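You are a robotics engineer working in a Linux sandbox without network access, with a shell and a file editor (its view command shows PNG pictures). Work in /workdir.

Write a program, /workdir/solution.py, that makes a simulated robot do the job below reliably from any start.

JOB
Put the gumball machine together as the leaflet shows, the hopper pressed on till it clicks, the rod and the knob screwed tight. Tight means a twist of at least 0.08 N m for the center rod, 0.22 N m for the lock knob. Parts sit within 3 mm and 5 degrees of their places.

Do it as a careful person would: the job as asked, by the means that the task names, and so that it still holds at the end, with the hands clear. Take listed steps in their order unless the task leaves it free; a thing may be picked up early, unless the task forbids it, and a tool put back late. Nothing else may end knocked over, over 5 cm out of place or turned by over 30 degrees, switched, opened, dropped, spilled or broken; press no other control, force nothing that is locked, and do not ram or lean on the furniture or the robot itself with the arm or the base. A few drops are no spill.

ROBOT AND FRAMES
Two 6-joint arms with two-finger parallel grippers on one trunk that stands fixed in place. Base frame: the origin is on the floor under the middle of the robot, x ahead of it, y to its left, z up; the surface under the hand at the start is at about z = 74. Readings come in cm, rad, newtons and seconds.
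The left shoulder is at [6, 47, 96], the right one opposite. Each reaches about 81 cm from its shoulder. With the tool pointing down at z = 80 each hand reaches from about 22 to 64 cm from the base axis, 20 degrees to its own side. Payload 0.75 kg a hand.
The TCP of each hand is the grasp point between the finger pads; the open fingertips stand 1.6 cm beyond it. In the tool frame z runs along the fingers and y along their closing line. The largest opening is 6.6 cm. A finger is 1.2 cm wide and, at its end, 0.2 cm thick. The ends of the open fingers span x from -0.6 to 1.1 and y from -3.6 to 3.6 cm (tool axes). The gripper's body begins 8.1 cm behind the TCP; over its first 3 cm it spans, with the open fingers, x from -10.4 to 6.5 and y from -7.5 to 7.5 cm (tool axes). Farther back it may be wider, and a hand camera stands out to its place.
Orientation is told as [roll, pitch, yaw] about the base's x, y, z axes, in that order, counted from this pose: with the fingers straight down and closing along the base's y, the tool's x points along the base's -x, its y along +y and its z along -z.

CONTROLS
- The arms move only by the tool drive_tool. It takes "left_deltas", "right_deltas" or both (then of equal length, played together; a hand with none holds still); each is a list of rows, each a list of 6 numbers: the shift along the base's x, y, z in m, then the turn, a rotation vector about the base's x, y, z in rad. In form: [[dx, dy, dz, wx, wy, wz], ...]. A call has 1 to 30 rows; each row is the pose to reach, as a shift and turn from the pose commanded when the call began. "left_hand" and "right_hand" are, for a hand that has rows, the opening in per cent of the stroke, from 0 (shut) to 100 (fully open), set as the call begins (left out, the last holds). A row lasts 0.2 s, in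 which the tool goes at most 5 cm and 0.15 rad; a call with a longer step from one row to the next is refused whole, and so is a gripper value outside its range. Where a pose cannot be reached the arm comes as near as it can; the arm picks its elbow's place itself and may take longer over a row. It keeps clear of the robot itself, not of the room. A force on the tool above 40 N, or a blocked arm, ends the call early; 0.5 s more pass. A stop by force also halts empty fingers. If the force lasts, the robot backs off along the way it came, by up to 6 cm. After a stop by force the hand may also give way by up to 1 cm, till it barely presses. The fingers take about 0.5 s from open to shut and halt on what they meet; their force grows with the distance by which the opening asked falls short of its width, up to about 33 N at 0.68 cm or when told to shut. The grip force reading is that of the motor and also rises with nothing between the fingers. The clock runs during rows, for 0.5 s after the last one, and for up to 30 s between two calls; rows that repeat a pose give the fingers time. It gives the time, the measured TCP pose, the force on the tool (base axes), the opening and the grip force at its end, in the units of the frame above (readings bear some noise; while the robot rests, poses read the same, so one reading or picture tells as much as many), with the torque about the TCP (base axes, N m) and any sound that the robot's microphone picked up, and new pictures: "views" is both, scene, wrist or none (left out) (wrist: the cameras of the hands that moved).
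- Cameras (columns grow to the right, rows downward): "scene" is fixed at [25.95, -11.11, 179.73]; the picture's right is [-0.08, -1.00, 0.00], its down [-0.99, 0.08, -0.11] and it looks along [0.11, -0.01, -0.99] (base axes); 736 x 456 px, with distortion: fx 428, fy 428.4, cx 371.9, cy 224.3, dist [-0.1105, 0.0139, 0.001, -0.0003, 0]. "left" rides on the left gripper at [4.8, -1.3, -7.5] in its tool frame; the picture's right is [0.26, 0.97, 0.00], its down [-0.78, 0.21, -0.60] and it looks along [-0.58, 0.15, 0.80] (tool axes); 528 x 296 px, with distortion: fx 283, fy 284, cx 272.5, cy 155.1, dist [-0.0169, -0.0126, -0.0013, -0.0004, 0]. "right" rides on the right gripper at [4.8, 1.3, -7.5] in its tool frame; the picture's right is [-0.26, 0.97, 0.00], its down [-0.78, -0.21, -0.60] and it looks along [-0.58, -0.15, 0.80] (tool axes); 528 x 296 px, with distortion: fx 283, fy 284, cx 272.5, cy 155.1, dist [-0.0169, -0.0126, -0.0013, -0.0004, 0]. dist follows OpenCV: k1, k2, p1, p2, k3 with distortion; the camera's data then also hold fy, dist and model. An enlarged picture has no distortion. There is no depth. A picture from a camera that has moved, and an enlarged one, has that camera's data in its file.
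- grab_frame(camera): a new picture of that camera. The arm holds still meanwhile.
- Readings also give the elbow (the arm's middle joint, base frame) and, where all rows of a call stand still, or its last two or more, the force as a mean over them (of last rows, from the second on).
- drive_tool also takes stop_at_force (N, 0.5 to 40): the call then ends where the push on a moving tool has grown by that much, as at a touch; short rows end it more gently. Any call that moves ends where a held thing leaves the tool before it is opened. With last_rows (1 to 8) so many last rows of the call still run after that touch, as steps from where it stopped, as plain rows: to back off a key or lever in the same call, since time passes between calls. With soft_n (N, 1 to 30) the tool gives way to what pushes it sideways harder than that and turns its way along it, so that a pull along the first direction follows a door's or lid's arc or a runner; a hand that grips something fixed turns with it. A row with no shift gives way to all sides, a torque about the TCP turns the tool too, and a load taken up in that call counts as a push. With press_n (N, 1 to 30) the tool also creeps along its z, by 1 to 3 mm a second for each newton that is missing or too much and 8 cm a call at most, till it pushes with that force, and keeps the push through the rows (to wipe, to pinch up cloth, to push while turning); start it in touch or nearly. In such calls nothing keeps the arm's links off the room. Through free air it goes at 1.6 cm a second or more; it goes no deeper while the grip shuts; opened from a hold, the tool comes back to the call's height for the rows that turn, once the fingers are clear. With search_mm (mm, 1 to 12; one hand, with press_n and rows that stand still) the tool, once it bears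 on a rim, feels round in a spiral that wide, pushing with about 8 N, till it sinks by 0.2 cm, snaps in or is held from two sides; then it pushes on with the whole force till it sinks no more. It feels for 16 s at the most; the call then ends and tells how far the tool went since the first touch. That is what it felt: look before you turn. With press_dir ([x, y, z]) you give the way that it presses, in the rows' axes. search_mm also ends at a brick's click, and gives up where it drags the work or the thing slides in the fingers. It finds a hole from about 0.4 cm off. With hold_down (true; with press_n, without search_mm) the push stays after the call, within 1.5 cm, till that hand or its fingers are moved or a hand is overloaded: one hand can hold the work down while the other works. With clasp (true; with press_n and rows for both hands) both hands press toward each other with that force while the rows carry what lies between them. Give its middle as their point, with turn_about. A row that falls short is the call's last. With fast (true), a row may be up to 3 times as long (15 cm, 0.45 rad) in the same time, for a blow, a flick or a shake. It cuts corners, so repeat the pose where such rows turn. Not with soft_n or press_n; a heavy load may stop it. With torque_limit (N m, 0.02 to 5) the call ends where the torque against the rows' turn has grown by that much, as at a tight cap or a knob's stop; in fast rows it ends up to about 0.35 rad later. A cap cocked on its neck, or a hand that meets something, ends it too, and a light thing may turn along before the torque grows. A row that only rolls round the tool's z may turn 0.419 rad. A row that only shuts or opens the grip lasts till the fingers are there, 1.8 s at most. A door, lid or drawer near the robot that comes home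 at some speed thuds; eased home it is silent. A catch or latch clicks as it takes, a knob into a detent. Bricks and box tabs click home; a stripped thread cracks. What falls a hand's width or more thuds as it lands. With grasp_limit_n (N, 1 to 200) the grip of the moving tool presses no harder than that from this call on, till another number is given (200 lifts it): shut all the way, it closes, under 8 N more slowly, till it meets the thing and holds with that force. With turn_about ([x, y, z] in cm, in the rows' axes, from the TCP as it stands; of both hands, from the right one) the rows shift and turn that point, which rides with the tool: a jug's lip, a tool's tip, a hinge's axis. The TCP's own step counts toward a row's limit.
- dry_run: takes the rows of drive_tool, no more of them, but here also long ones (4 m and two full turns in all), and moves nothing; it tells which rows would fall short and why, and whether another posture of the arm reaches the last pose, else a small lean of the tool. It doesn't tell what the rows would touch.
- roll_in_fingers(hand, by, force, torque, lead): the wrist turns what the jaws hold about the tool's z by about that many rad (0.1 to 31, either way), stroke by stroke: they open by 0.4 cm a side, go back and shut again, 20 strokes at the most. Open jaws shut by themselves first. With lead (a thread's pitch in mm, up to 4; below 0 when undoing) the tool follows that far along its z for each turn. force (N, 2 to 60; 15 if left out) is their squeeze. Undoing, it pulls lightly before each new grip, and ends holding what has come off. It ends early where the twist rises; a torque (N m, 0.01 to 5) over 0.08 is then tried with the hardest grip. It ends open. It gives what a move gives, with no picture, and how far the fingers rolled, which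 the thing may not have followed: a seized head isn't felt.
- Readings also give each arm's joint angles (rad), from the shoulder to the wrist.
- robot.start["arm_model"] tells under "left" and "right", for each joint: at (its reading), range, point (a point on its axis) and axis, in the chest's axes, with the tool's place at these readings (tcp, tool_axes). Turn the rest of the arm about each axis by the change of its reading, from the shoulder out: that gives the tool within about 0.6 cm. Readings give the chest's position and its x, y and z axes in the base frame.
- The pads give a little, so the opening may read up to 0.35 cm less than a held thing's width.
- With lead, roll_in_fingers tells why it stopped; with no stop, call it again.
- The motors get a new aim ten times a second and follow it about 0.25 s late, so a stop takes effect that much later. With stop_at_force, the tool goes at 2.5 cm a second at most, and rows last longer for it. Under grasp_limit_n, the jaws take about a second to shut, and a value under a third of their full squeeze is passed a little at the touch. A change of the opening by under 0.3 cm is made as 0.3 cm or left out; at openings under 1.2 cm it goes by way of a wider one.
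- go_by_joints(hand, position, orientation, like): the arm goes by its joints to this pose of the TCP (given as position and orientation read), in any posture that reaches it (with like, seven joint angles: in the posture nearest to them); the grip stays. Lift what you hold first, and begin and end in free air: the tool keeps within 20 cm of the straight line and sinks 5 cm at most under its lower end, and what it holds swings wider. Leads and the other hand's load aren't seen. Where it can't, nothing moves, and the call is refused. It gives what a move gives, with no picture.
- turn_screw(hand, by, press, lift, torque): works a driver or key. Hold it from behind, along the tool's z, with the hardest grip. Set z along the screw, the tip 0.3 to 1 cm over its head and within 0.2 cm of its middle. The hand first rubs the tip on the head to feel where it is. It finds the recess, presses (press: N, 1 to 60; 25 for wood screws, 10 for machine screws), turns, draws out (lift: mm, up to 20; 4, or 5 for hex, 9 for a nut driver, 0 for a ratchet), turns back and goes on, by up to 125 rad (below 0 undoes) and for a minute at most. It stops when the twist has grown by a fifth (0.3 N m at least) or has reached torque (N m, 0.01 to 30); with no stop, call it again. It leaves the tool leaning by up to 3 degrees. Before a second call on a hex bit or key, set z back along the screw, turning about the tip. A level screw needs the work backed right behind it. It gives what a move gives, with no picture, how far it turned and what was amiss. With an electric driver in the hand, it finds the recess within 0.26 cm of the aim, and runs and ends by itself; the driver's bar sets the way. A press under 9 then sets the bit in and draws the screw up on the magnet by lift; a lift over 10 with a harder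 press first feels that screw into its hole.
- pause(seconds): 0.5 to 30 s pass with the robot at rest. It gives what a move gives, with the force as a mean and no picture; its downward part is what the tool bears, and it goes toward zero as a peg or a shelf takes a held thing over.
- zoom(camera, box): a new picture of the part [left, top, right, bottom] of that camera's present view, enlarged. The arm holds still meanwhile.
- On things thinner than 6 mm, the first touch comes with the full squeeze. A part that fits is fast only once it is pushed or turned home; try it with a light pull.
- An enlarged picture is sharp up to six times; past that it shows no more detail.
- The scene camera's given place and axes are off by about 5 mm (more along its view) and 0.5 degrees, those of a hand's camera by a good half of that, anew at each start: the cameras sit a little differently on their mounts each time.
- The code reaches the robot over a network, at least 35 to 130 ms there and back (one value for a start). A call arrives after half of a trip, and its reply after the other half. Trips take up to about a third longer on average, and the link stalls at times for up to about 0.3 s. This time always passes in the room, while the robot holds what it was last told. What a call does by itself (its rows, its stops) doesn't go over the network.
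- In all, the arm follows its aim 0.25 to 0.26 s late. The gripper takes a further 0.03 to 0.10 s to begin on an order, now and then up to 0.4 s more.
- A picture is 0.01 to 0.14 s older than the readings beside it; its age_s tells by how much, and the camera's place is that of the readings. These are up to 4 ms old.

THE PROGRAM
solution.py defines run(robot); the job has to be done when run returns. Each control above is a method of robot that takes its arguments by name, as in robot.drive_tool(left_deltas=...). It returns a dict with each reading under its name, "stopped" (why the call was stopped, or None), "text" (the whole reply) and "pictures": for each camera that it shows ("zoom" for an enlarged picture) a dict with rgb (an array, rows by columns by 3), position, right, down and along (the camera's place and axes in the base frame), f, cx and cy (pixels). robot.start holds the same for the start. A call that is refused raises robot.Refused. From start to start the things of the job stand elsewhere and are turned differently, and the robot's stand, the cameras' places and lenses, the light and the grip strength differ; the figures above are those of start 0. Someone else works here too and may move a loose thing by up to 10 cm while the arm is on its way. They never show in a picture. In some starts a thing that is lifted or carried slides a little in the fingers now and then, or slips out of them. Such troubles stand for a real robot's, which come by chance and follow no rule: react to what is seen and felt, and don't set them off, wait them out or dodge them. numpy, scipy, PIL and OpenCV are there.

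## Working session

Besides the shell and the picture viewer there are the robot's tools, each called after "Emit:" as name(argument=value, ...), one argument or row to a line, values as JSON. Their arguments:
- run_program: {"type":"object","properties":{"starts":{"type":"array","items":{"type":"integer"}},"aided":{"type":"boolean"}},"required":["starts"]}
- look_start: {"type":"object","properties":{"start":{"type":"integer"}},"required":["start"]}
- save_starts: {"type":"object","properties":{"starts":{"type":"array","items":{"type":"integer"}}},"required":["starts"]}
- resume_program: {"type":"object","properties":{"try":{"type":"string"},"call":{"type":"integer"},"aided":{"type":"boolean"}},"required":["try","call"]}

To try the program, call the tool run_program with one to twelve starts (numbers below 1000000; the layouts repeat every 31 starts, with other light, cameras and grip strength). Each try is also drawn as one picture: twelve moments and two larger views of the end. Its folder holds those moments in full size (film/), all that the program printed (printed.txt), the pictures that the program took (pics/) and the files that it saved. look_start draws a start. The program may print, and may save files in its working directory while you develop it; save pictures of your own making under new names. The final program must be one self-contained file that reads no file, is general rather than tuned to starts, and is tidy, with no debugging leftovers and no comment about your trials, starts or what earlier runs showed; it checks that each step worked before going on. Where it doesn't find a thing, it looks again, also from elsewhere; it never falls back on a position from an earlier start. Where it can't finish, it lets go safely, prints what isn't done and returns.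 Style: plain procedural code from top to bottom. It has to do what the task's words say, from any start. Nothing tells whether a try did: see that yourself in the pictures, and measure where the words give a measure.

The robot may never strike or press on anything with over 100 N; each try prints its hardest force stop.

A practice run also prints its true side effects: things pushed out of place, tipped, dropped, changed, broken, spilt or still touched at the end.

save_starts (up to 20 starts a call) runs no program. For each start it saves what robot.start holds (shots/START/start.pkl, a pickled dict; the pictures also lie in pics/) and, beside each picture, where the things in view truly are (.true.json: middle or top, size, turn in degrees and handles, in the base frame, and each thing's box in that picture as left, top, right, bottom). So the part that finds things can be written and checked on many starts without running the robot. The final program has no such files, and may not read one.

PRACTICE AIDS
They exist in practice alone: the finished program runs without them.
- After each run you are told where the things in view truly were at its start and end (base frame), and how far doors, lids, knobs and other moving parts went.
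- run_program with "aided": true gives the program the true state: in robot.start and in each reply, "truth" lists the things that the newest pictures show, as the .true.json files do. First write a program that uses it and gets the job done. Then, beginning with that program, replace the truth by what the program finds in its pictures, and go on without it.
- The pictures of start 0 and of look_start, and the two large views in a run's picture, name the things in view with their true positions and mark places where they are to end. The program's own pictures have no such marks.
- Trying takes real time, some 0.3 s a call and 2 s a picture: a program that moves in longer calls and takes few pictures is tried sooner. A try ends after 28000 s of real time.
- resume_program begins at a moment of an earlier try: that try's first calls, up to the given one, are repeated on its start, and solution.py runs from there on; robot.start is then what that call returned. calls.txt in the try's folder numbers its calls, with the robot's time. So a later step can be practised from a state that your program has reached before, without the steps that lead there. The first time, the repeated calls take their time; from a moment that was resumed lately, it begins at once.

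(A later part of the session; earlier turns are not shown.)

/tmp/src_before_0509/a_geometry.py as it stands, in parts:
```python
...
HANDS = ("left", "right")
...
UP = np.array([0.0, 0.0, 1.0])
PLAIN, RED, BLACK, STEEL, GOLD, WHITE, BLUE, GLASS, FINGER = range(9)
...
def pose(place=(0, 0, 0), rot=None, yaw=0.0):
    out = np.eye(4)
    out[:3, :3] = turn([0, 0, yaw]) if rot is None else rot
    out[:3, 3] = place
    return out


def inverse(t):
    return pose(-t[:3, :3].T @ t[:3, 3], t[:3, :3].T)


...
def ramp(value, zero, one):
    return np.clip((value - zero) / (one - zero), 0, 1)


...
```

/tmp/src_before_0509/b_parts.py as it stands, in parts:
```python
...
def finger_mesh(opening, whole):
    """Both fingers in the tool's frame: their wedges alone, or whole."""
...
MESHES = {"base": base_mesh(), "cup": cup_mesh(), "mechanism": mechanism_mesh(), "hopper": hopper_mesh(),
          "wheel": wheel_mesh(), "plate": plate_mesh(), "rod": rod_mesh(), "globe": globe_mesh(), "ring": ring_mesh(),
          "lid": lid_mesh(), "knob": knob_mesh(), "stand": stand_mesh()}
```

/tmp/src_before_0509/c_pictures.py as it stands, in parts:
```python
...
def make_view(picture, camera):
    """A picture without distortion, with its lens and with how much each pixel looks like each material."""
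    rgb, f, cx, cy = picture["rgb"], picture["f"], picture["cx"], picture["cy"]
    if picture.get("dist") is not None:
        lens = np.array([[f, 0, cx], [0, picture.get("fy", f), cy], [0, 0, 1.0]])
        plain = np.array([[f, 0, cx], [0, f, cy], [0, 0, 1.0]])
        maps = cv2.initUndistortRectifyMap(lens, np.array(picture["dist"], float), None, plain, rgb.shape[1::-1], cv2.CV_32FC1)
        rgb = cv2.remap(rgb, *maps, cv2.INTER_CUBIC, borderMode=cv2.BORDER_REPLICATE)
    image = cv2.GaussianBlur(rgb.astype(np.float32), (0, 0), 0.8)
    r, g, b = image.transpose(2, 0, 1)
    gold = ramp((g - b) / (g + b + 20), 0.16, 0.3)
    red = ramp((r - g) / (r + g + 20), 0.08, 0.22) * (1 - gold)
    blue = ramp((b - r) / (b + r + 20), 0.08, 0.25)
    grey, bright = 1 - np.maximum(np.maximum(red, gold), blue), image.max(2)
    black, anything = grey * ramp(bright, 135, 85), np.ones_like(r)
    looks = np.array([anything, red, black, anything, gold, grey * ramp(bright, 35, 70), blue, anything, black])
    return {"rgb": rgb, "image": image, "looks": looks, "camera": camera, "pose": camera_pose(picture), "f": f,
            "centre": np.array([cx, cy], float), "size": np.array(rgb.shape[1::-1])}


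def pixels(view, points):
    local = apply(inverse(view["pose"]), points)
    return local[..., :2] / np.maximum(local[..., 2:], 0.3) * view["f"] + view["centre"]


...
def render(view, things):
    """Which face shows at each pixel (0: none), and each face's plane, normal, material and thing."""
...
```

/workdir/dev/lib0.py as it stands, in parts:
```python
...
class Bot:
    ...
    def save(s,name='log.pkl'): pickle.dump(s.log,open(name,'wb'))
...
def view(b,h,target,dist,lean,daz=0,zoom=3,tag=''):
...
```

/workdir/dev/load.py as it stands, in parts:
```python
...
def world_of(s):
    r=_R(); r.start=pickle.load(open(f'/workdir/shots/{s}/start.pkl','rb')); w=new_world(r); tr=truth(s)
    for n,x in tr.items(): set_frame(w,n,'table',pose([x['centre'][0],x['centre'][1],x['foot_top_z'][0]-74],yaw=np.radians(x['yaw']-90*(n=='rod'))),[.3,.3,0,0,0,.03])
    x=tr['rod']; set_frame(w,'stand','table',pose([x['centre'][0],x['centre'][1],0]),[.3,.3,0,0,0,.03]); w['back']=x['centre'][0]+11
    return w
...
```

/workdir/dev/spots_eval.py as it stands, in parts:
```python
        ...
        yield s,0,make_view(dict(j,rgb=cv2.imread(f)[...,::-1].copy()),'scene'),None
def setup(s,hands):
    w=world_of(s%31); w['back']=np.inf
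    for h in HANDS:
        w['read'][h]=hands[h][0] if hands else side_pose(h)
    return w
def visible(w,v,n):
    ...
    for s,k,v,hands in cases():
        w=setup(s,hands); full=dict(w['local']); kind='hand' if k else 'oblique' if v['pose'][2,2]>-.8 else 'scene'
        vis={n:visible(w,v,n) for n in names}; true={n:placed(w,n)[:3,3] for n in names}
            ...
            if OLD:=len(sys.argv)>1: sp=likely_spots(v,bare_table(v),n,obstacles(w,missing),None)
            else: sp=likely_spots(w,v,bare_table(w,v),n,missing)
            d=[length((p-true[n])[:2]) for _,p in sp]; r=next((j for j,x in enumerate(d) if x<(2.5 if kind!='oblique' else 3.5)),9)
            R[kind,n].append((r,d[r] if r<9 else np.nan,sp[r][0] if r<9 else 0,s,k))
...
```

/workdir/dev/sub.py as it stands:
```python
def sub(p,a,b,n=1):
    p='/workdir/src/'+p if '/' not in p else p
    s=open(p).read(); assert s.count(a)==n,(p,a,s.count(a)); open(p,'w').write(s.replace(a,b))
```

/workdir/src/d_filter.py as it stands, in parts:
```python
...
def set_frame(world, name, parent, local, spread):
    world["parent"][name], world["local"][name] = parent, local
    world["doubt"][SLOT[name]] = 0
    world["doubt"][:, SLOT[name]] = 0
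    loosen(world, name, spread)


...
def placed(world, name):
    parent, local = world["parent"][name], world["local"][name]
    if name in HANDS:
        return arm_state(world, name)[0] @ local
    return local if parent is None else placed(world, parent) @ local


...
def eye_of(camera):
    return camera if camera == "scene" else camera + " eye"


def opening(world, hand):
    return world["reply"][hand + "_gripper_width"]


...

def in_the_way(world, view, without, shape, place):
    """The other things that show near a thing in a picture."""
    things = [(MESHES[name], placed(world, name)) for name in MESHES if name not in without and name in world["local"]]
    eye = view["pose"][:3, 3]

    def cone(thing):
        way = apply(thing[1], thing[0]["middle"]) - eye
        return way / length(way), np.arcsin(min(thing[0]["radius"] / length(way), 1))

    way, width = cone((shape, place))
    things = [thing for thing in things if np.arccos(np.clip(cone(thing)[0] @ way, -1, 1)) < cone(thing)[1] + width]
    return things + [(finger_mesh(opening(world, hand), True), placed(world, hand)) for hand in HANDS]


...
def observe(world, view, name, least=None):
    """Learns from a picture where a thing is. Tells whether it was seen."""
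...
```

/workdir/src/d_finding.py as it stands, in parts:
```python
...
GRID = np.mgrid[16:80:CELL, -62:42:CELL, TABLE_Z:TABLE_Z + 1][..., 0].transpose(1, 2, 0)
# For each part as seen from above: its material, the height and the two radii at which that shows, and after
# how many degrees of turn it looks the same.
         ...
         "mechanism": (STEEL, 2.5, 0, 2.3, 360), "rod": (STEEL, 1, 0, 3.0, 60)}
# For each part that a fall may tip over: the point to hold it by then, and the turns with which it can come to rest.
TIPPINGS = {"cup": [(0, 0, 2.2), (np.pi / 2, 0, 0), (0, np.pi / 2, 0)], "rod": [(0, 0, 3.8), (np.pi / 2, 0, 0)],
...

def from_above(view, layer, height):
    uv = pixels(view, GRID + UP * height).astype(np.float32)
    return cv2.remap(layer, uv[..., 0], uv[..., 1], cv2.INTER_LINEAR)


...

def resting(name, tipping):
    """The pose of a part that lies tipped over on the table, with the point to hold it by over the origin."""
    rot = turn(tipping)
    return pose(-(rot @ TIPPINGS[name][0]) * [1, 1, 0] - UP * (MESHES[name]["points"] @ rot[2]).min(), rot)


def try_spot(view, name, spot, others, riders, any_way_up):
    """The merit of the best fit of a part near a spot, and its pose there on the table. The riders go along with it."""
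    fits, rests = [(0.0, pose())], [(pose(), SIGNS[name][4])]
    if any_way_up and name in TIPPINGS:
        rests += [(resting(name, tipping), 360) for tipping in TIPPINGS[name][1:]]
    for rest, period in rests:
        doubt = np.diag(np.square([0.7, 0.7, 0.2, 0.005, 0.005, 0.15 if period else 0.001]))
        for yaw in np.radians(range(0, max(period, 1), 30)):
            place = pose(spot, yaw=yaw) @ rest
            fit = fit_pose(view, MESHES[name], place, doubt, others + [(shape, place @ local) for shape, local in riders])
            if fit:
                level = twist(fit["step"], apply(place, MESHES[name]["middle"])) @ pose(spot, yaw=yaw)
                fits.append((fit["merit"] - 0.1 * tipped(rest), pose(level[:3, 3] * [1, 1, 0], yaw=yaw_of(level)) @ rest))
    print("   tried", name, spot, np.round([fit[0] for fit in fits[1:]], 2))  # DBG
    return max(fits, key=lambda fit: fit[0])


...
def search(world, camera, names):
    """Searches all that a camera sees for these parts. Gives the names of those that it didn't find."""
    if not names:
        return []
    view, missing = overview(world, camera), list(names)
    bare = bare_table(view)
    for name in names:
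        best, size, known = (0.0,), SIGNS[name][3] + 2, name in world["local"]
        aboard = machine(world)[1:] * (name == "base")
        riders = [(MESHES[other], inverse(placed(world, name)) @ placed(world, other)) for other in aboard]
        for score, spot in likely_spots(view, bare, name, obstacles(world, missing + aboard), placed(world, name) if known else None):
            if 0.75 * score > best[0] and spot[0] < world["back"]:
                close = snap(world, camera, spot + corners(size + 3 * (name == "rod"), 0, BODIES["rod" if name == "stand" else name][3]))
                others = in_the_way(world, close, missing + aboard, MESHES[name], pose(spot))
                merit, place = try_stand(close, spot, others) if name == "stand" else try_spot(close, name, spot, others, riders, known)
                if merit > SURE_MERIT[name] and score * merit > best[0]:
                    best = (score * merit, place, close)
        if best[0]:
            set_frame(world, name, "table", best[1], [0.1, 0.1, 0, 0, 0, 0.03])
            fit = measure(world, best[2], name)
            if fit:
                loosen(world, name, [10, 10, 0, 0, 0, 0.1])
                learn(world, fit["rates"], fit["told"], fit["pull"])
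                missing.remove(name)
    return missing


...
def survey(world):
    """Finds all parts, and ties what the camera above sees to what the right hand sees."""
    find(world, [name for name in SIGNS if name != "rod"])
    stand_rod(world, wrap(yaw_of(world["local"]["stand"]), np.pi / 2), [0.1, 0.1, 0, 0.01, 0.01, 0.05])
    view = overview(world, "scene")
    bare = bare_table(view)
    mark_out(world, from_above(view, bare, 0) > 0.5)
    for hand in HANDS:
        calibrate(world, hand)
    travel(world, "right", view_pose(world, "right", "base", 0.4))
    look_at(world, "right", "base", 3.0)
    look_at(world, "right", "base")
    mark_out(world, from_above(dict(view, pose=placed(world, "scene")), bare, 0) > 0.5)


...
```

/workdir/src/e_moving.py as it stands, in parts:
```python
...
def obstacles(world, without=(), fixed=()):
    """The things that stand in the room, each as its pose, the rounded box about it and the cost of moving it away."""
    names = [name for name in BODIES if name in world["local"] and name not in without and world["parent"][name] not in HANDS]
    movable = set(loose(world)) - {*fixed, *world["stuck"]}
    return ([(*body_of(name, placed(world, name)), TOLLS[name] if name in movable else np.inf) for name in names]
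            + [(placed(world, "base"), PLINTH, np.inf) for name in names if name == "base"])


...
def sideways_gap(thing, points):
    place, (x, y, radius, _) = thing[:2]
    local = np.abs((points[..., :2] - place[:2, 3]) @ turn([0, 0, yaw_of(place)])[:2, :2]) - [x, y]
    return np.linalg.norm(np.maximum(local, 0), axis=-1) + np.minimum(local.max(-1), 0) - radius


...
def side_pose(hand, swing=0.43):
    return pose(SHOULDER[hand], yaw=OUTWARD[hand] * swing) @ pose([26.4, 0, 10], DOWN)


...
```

```bash
cd /workdir; cp src/d_finding.py /tmp/d_finding_old.py; cat > /tmp/e.py <<'E'
from sub import sub
import re
s=open('/workdir/src/d_finding.py').read()
a=s.index('# For each part as seen from above'); b=s.index('# For each part that a fall')
s=s[:a]+'''# For each part: its material, the two heights and the two radii between which that shows, and after how many
# degrees of turn it looks the same.
SIGNS = {"lid": (RED, 0, 1, 0, 4.8, 0), "base": (RED, 0, 8, 0, 6.6, 360), "hopper": (RED, 0.5, 1.1, 0, 6.0, 90),
         "ring": (BLACK, 0, 1.2, 3.3, 4.4, 0), "plate": (BLUE, 0, 0.8, 1.2, 3.2, 120), "knob": (GOLD, 0, 1.7, 0, 1.3, 0),
         "globe": (GLASS, 3, 7, 3.8, 5.8, 0), "cup": (BLACK, 0, 3.8, 0, 2.7, 180), "stand": (BLACK, 0, 2.5, 1.2, 2.8, 90),
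         "wheel": (WHITE, 0, 0.9, 0, 3.4, 60), "mechanism": (STEEL, 0, 4.5, 0, 2.3, 360), "rod": (STEEL, 0, 1.4, 0, 3.0, 60)}
'''+s[b:]
a=s.index('def from_above'); b=s.index('def resting')
s=s[:a]+'''def sampled(view, layer, points, beyond=0):
    uv = pixels(view, points).astype(np.float32)
    return cv2.remap(layer, uv[..., 0], uv[..., 1], cv2.INTER_LINEAR, borderValue=beyond)


def cover(view, things):
    """Where these things show in a picture, with a small margin."""
    shown = render(view, [(dict(shape, colours=0 * shape["colours"]), place) for shape, place in things])["index"] > 0
    return cv2.dilate(shown.astype(np.float32), np.ones((5, 5), np.uint8))


def bare_table(world, view):
    """How much each pixel looks like the table's top."""
    shade, middle = np.log(view["image"] + 8), GRID[40:190, 90:330]
    table = np.median(sampled(view, shade, middle)[sampled(view, cover(view, fingers(world)), middle, 1) == 0], axis=0)
    for allowed in (1.6, 1.0):
        off = shade - table
        bright = off.mean(2)
        bare = (ramp(np.linalg.norm(off - bright[..., None], axis=2) / allowed, 0.07, 0.035)
                * ramp(bright / allowed, -0.35, -0.2) * ramp(bright / allowed, 0.18, 0.1)).astype(np.float32)
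        weight = cv2.GaussianBlur(bare, (0, 0), 25)[..., None]
        table = (cv2.GaussianBlur(shade * bare[..., None], (0, 0), 25) + 0.05 * table) / (weight + 0.05)
    return bare


def rim_mean(view, layer, spots, low, high, inner, outer, beyond=0):
    """The mean of a layer along the outlines of upright drums of these radii that stand on each of the spots."""
    layer, total = cv2.GaussianBlur(layer.astype(np.float32), (0, 0), 1), 0
    radii = inner + (outer - inner) * (np.arange(40) + 0.5) / 40
    for radius, angle in zip(radii, 2.4 * np.arange(40)):
        way = np.array([np.cos(angle), np.sin(angle), 0])
        height = np.where((spots - view["pose"][:3, 3]) @ way > 0, high, low)
        total += radius * sampled(view, layer, spots + radius * way + height[..., None] * UP, beyond)
    return total / radii.sum()


def likely_spots(world, view, bare, name, missing):
    """Places where the table shows a patch of a part's size and colour that no other part explains, with their scores."""
    material, low, high, inner, outer, _ = SIGNS[name]
    looks = view["looks"][material] if material in (RED, BLUE, GOLD) else 1 - view["looks"][[RED, BLUE]].max(0)
    if material in (BLACK, WHITE, GLASS):
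        dark = ramp(view["image"].mean(2) / np.average(view["image"].mean(2), weights=bare + 1e-6), 0.75, 0.55)
        looks = looks * (dark if material == BLACK else 1 - 0.7 * dark)
    others, hidden, spots = cover(view, parts(world, missing)), cover(view, fingers(world)), GRID[::2, ::2]
    patch = looks * (1 - bare) * (1 - others) * (1 - hidden)
    score = (rim_mean(view, patch, spots, low, high, inner, outer)
             - rim_mean(view, patch + 0.4 * hidden, spots, low, high, outer + 0.6, outer + 1.8, 0.4))
    score *= (0.3 + rim_mean(view, np.maximum(bare, others), spots, low, high, outer + 1, outer + 3)) * (spots[..., 0] < world["back"])
    for thing in obstacles(world, missing):
        score[sideways_gap(thing, spots) < 0.4 * outer] = 0
    if name in world["local"]:
        score *= 1 - 0.6 * ramp(np.linalg.norm((spots - placed(world, name)[:3, 3])[..., :2], axis=2), 12, 25)
    best = []
    while score.max() > 0.12 and len(best) < 5:
        best.append((score.max(), spots.reshape(-1, 3)[score.argmax()]))
        score[np.linalg.norm(spots - best[-1][1], axis=2) < 0.6 * outer + 2.5] = 0
    return best


'''+s[b:]
open('/workdir/src/d_finding.py','w').write(s)
sub('d_finding.py','SIGNS[name][4]','SIGNS[name][5]')
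sub('d_finding.py','SIGNS[name][3] + 2','SIGNS[name][4] + 2')
sub('d_finding.py','bare = bare_table(view)','bare = bare_table(world, view)',2)
sub('d_finding.py','''likely_spots(view, bare, name, obstacles(world, missing + aboard), placed(world, name) if known else None):
            if 0.75 * score > best[0] and spot[0] < world["back"]:''','''likely_spots(world, view, bare, name, missing + aboard):
            if 0.75 * score > best[0]:''')
sub('d_finding.py','from_above(view, bare, 0)','sampled(view, bare, GRID)')
sub('d_finding.py','from_above(dict(view, pose=placed(world, "scene")), bare, 0)','sampled(dict(view, pose=placed(world, "scene")), bare, GRID)')
sub('d_filter.py','''def in_the_way(world, view, without, shape, place):
    """The other things that show near a thing in a picture."""
    things = [(MESHES[name], placed(world, name)) for name in MESHES if name not in without and name in world["local"]]
''','''def parts(world, without):
    return [(MESHES[name], placed(world, name)) for name in MESHES if name not in without and name in world["local"]]


def fingers(world):
    return [(finger_mesh(opening(world, hand), True), placed(world, hand)) for hand in HANDS]


def in_the_way(world, view, without, shape, place):
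    """The other things that show near a thing in a picture."""
''')
sub('d_filter.py','''    things = [thing for thing in things if np.arccos(np.clip(cone(thing)[0] @ way, -1, 1)) < cone(thing)[1] + width]
    return things + [(finger_mesh(opening(world, hand), True), placed(world, hand)) for hand in HANDS]''','''    return [thing for thing in parts(world, without)
            if np.arccos(np.clip(cone(thing)[0] @ way, -1, 1)) < cone(thing)[1] + width] + fingers(world)''')
sub('c_pictures.py','''    gold = ramp((g - b) / (g + b + 20), 0.16, 0.3)
    red = ramp((r - g) / (r + g + 20), 0.08, 0.22) * (1 - gold)
    blue = ramp((b - r) / (b + r + 20), 0.08, 0.25)
    grey, bright = 1 - np.maximum(np.maximum(red, gold), blue), image.max(2)
''','''    yellow, warmth = ramp((g - b) / (g + b + 20), 0.16, 0.3), (r - g) / (r + g + 20)
    red, gold = ramp(warmth, 0.08, 0.22) * (1 - yellow), ramp(warmth, -0.2, -0.08) * yellow
    blue = ramp((b - r) / (b + r + 20), 0.08, 0.25)
    grey, bright = 1 - np.maximum(np.maximum(red, yellow), blue), image.max(2)
''')
E
dev/py /tmp/e.py; cat > /tmp/e2.py <<'E'
from sub import sub
p='/workdir/dev/spots_eval.py'
sub(p,'''def setup(s,hands):
    w=world_of(s%31); w['back']=np.inf
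    for h in HANDS:
        w['read'][h]=hands[h][0] if hands else side_pose(h)
''','''def setup(s,hands,v):
    w=world_of(s%31); w['back']=np.inf
    for h in HANDS:
        w['read'][h]=hands[h][0] if hands else side_pose(h)
    c=v['camera']
    if c=='scene': set_frame(w,'scene',None,v['pose'],[.5,.5,1,.009,.009,.009])
    else: w['local'][c+' eye']=inverse(placed(w,c))@v['pose']
    key='/tmp/pose_%d_%s.npy'%(s,str(np.round(v['pose'][:3,3]).astype(int)).replace(' ','_'))
    import os
    if not os.path.exists(key):
        for n in ('lid','hopper','base','ring','plate','wheel','cup','lid'): observe(w,v,n,.4)
        np.save(key,placed(w,eye_of(c)))
    P=np.load(key); v['pose']=P
    if c!='scene': w['read'][c]=P@inverse(w['local'][c+' eye']); w['offsets'][c]=np.zeros(6); w['local'][c]=pose()
''')
sub(p,'w=setup(s,hands);','w=setup(s,hands,v); bare=bare_table(w,v);')
sub(p,'bare_table(w,v),n,missing','bare,n,missing')
sub(p,"(2.5 if kind!='oblique' else 3.5)","2.2")
E
dev/py /tmp/e2.py; dev/py dev/spots_eval.py 2>&1 | tail -36
```

```text
scene lid       n 43 first 43 top5 43 err 0.2 0.4 score 1.14 []
scene base      n 43 first 43 top5 43 err 0.7 1.7 score 0.76 []
scene hopper    n 43 first 43 top5 43 err 0.4 0.8 score 0.75 []
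scene ring      n 43 first 43 top5 43 err 0.2 0.4 score 0.63 []
scene plate     n 43 first 43 top5 43 err 0.3 0.6 score 0.32 []
scene knob      n 43 first 41 top5 41 err 0.2 0.4 score 0.58 [(15, 0), (15, 0)]
scene globe     n 43 first 41 top5 41 err 0.5 1.5 score 0.54 [(40, 0), (40, 0)]
scene cup       n 43 first 42 top5 43 err 0.3 0.8 score 0.63 []
scene wheel     n 43 first 40 top5 43 err 0.3 0.5 score 0.64 []
scene mechanism n 43 first 42 top5 42 err 0.6 1.3 score 0.68 [(33, 0)]
oblique lid       n 5 first 2 top5 2 err 0.2 0.2 score 1.09 [(104, 0), (139, 0), (144, 0)]
oblique base      n 5 first 3 top5 3 err 0.6 0.6 score 0.64 [(139, 0), (144, 0)]
oblique hopper    n 3 first 2 top5 2 err 0.2 0.3 score 1.06 [(139, 0)]
oblique ring      n 5 first 3 top5 3 err 0.2 0.2 score 0.91 [(139, 0), (144, 0)]
oblique plate     n 5 first 4 top5 4 err 0.3 0.5 score 0.15 [(139, 0)]
oblique knob      n 5 first 3 top5 3 err 0.1 0.1 score 0.95 [(139, 0), (144, 0)]
oblique globe     n 5 first 2 top5 2 err 1.0 1.1 score 0.67 [(119, 0), (139, 0), (144, 0)]
oblique cup       n 5 first 3 top5 3 err 0.4 0.6 score 1.06 [(139, 0), (144, 0)]
oblique stand     n 3 first 1 top5 1 err 0.2 0.2 score 0.71 [(139, 0), (144, 0)]
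oblique wheel     n 2 first 1 top5 2 err 0.2 0.3 score 0.70 []
oblique mechanism n 5 first 2 top5 3 err 0.6 0.7 score 0.41 [(139, 0), (144, 0)]
hand lid       n 17 first 17 top5 17 err 0.3 0.6 score 0.90 []
hand base      n 18 first 18 top5 18 err 1.1 2.1 score 0.58 []
hand hopper    n 16 first 16 top5 16 err 0.6 1.1 score 0.51 []
hand ring      n 19 first 19 top5 19 err 0.2 0.5 score 0.87 []
hand plate     n 11 first 11 top5 11 err 0.4 1.3 score 0.42 []
hand knob      n 23 first 20 top5 20 err 0.2 0.6 score 0.59 [(139, 3), (139, 4), (139, 5)]
hand globe     n 10 first 8 top5 8 err 1.2 1.7 score 0.47 [(139, 4), (145, 4)]
hand cup       n 20 first 20 top5 20 err 0.4 0.7 score 0.76 []
hand stand     n 3 first 3 top5 3 err 0.4 0.6 score 0.83 []
hand wheel     n 14 first 14 top5 14 err 0.3 0.8 score 0.61 []
hand mechanism n 17 first 15 top5 17 err 0.5 1.3 score 0.35 []
167.55674958229065
```

```bash
cd /workdir; ls; ls dev; wc -l src/*; cat dev/mk.sh
```

```text
dev
pics
runs
shots
solution.py
src
start0
P.json
an3.py
an3b.py
an3c.py
an4.py
an4b.py
an5.py
cal.py
cams.py
cl.py
colstat.py
cp_a.pkl
cp_c.pkl
cp_e.pkl
cp_f.pkl
cp_g.pkl
cp_jlid.pkl
cp_jring.pkl
devrun.py
ds.py
e1.py
e2.py
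e3.py
e4.py
e5.py
e6.py
fd.py
fingfit.py
fingfit2.py
fingfit3.py
gr1.py
kin.py
lg.sh
lib0.py
load.py
look1.py
mk.sh
mont.py
ms.py
pics.py
plansim.py
planview.py
plot.py
ps.sh
py
q1.py
q2.py
q3.py
q4.py
refit.py
refit2.py
sh.py
shapefit.py
shapes.py
spots_eval.py
st1.py
stiff.py
sub.py
t1.py
t2.py
t3.py
tipsim.py
truth.py
vis.py
x1.py
x10.py
x11.py
x12.py
x13.py
x14.py
x15.py
x16.py
x17.py
x18.py
x19.py
x2.py
x20.py
x21.py
x22.py
x3.py
x4.py
x5.py
x6.py
x7.py
x8.py
x9.py
xfull.py
xlib.py
xlib2.py
xlib3.py
xlib4.py
xsurvey.py
xviews.py
   177 src/a_geometry.py
    89 src/b_parts.py
   224 src/c_pictures.py
   210 src/d_filter.py
   222 src/d_finding.py
   281 src/e_moving.py
   189 src/f_handling.py
   253 src/f_planning.py
   257 src/g_fitting.py
   129 src/h_screwing.py
    65 src/i_main.py
  2096 total
#!/bin/bash
cd /workdir; cat src/*.py dev/devrun.py "$@" > solution.py; python3 -m py_compile solution.py && rm -rf __pycache__
```

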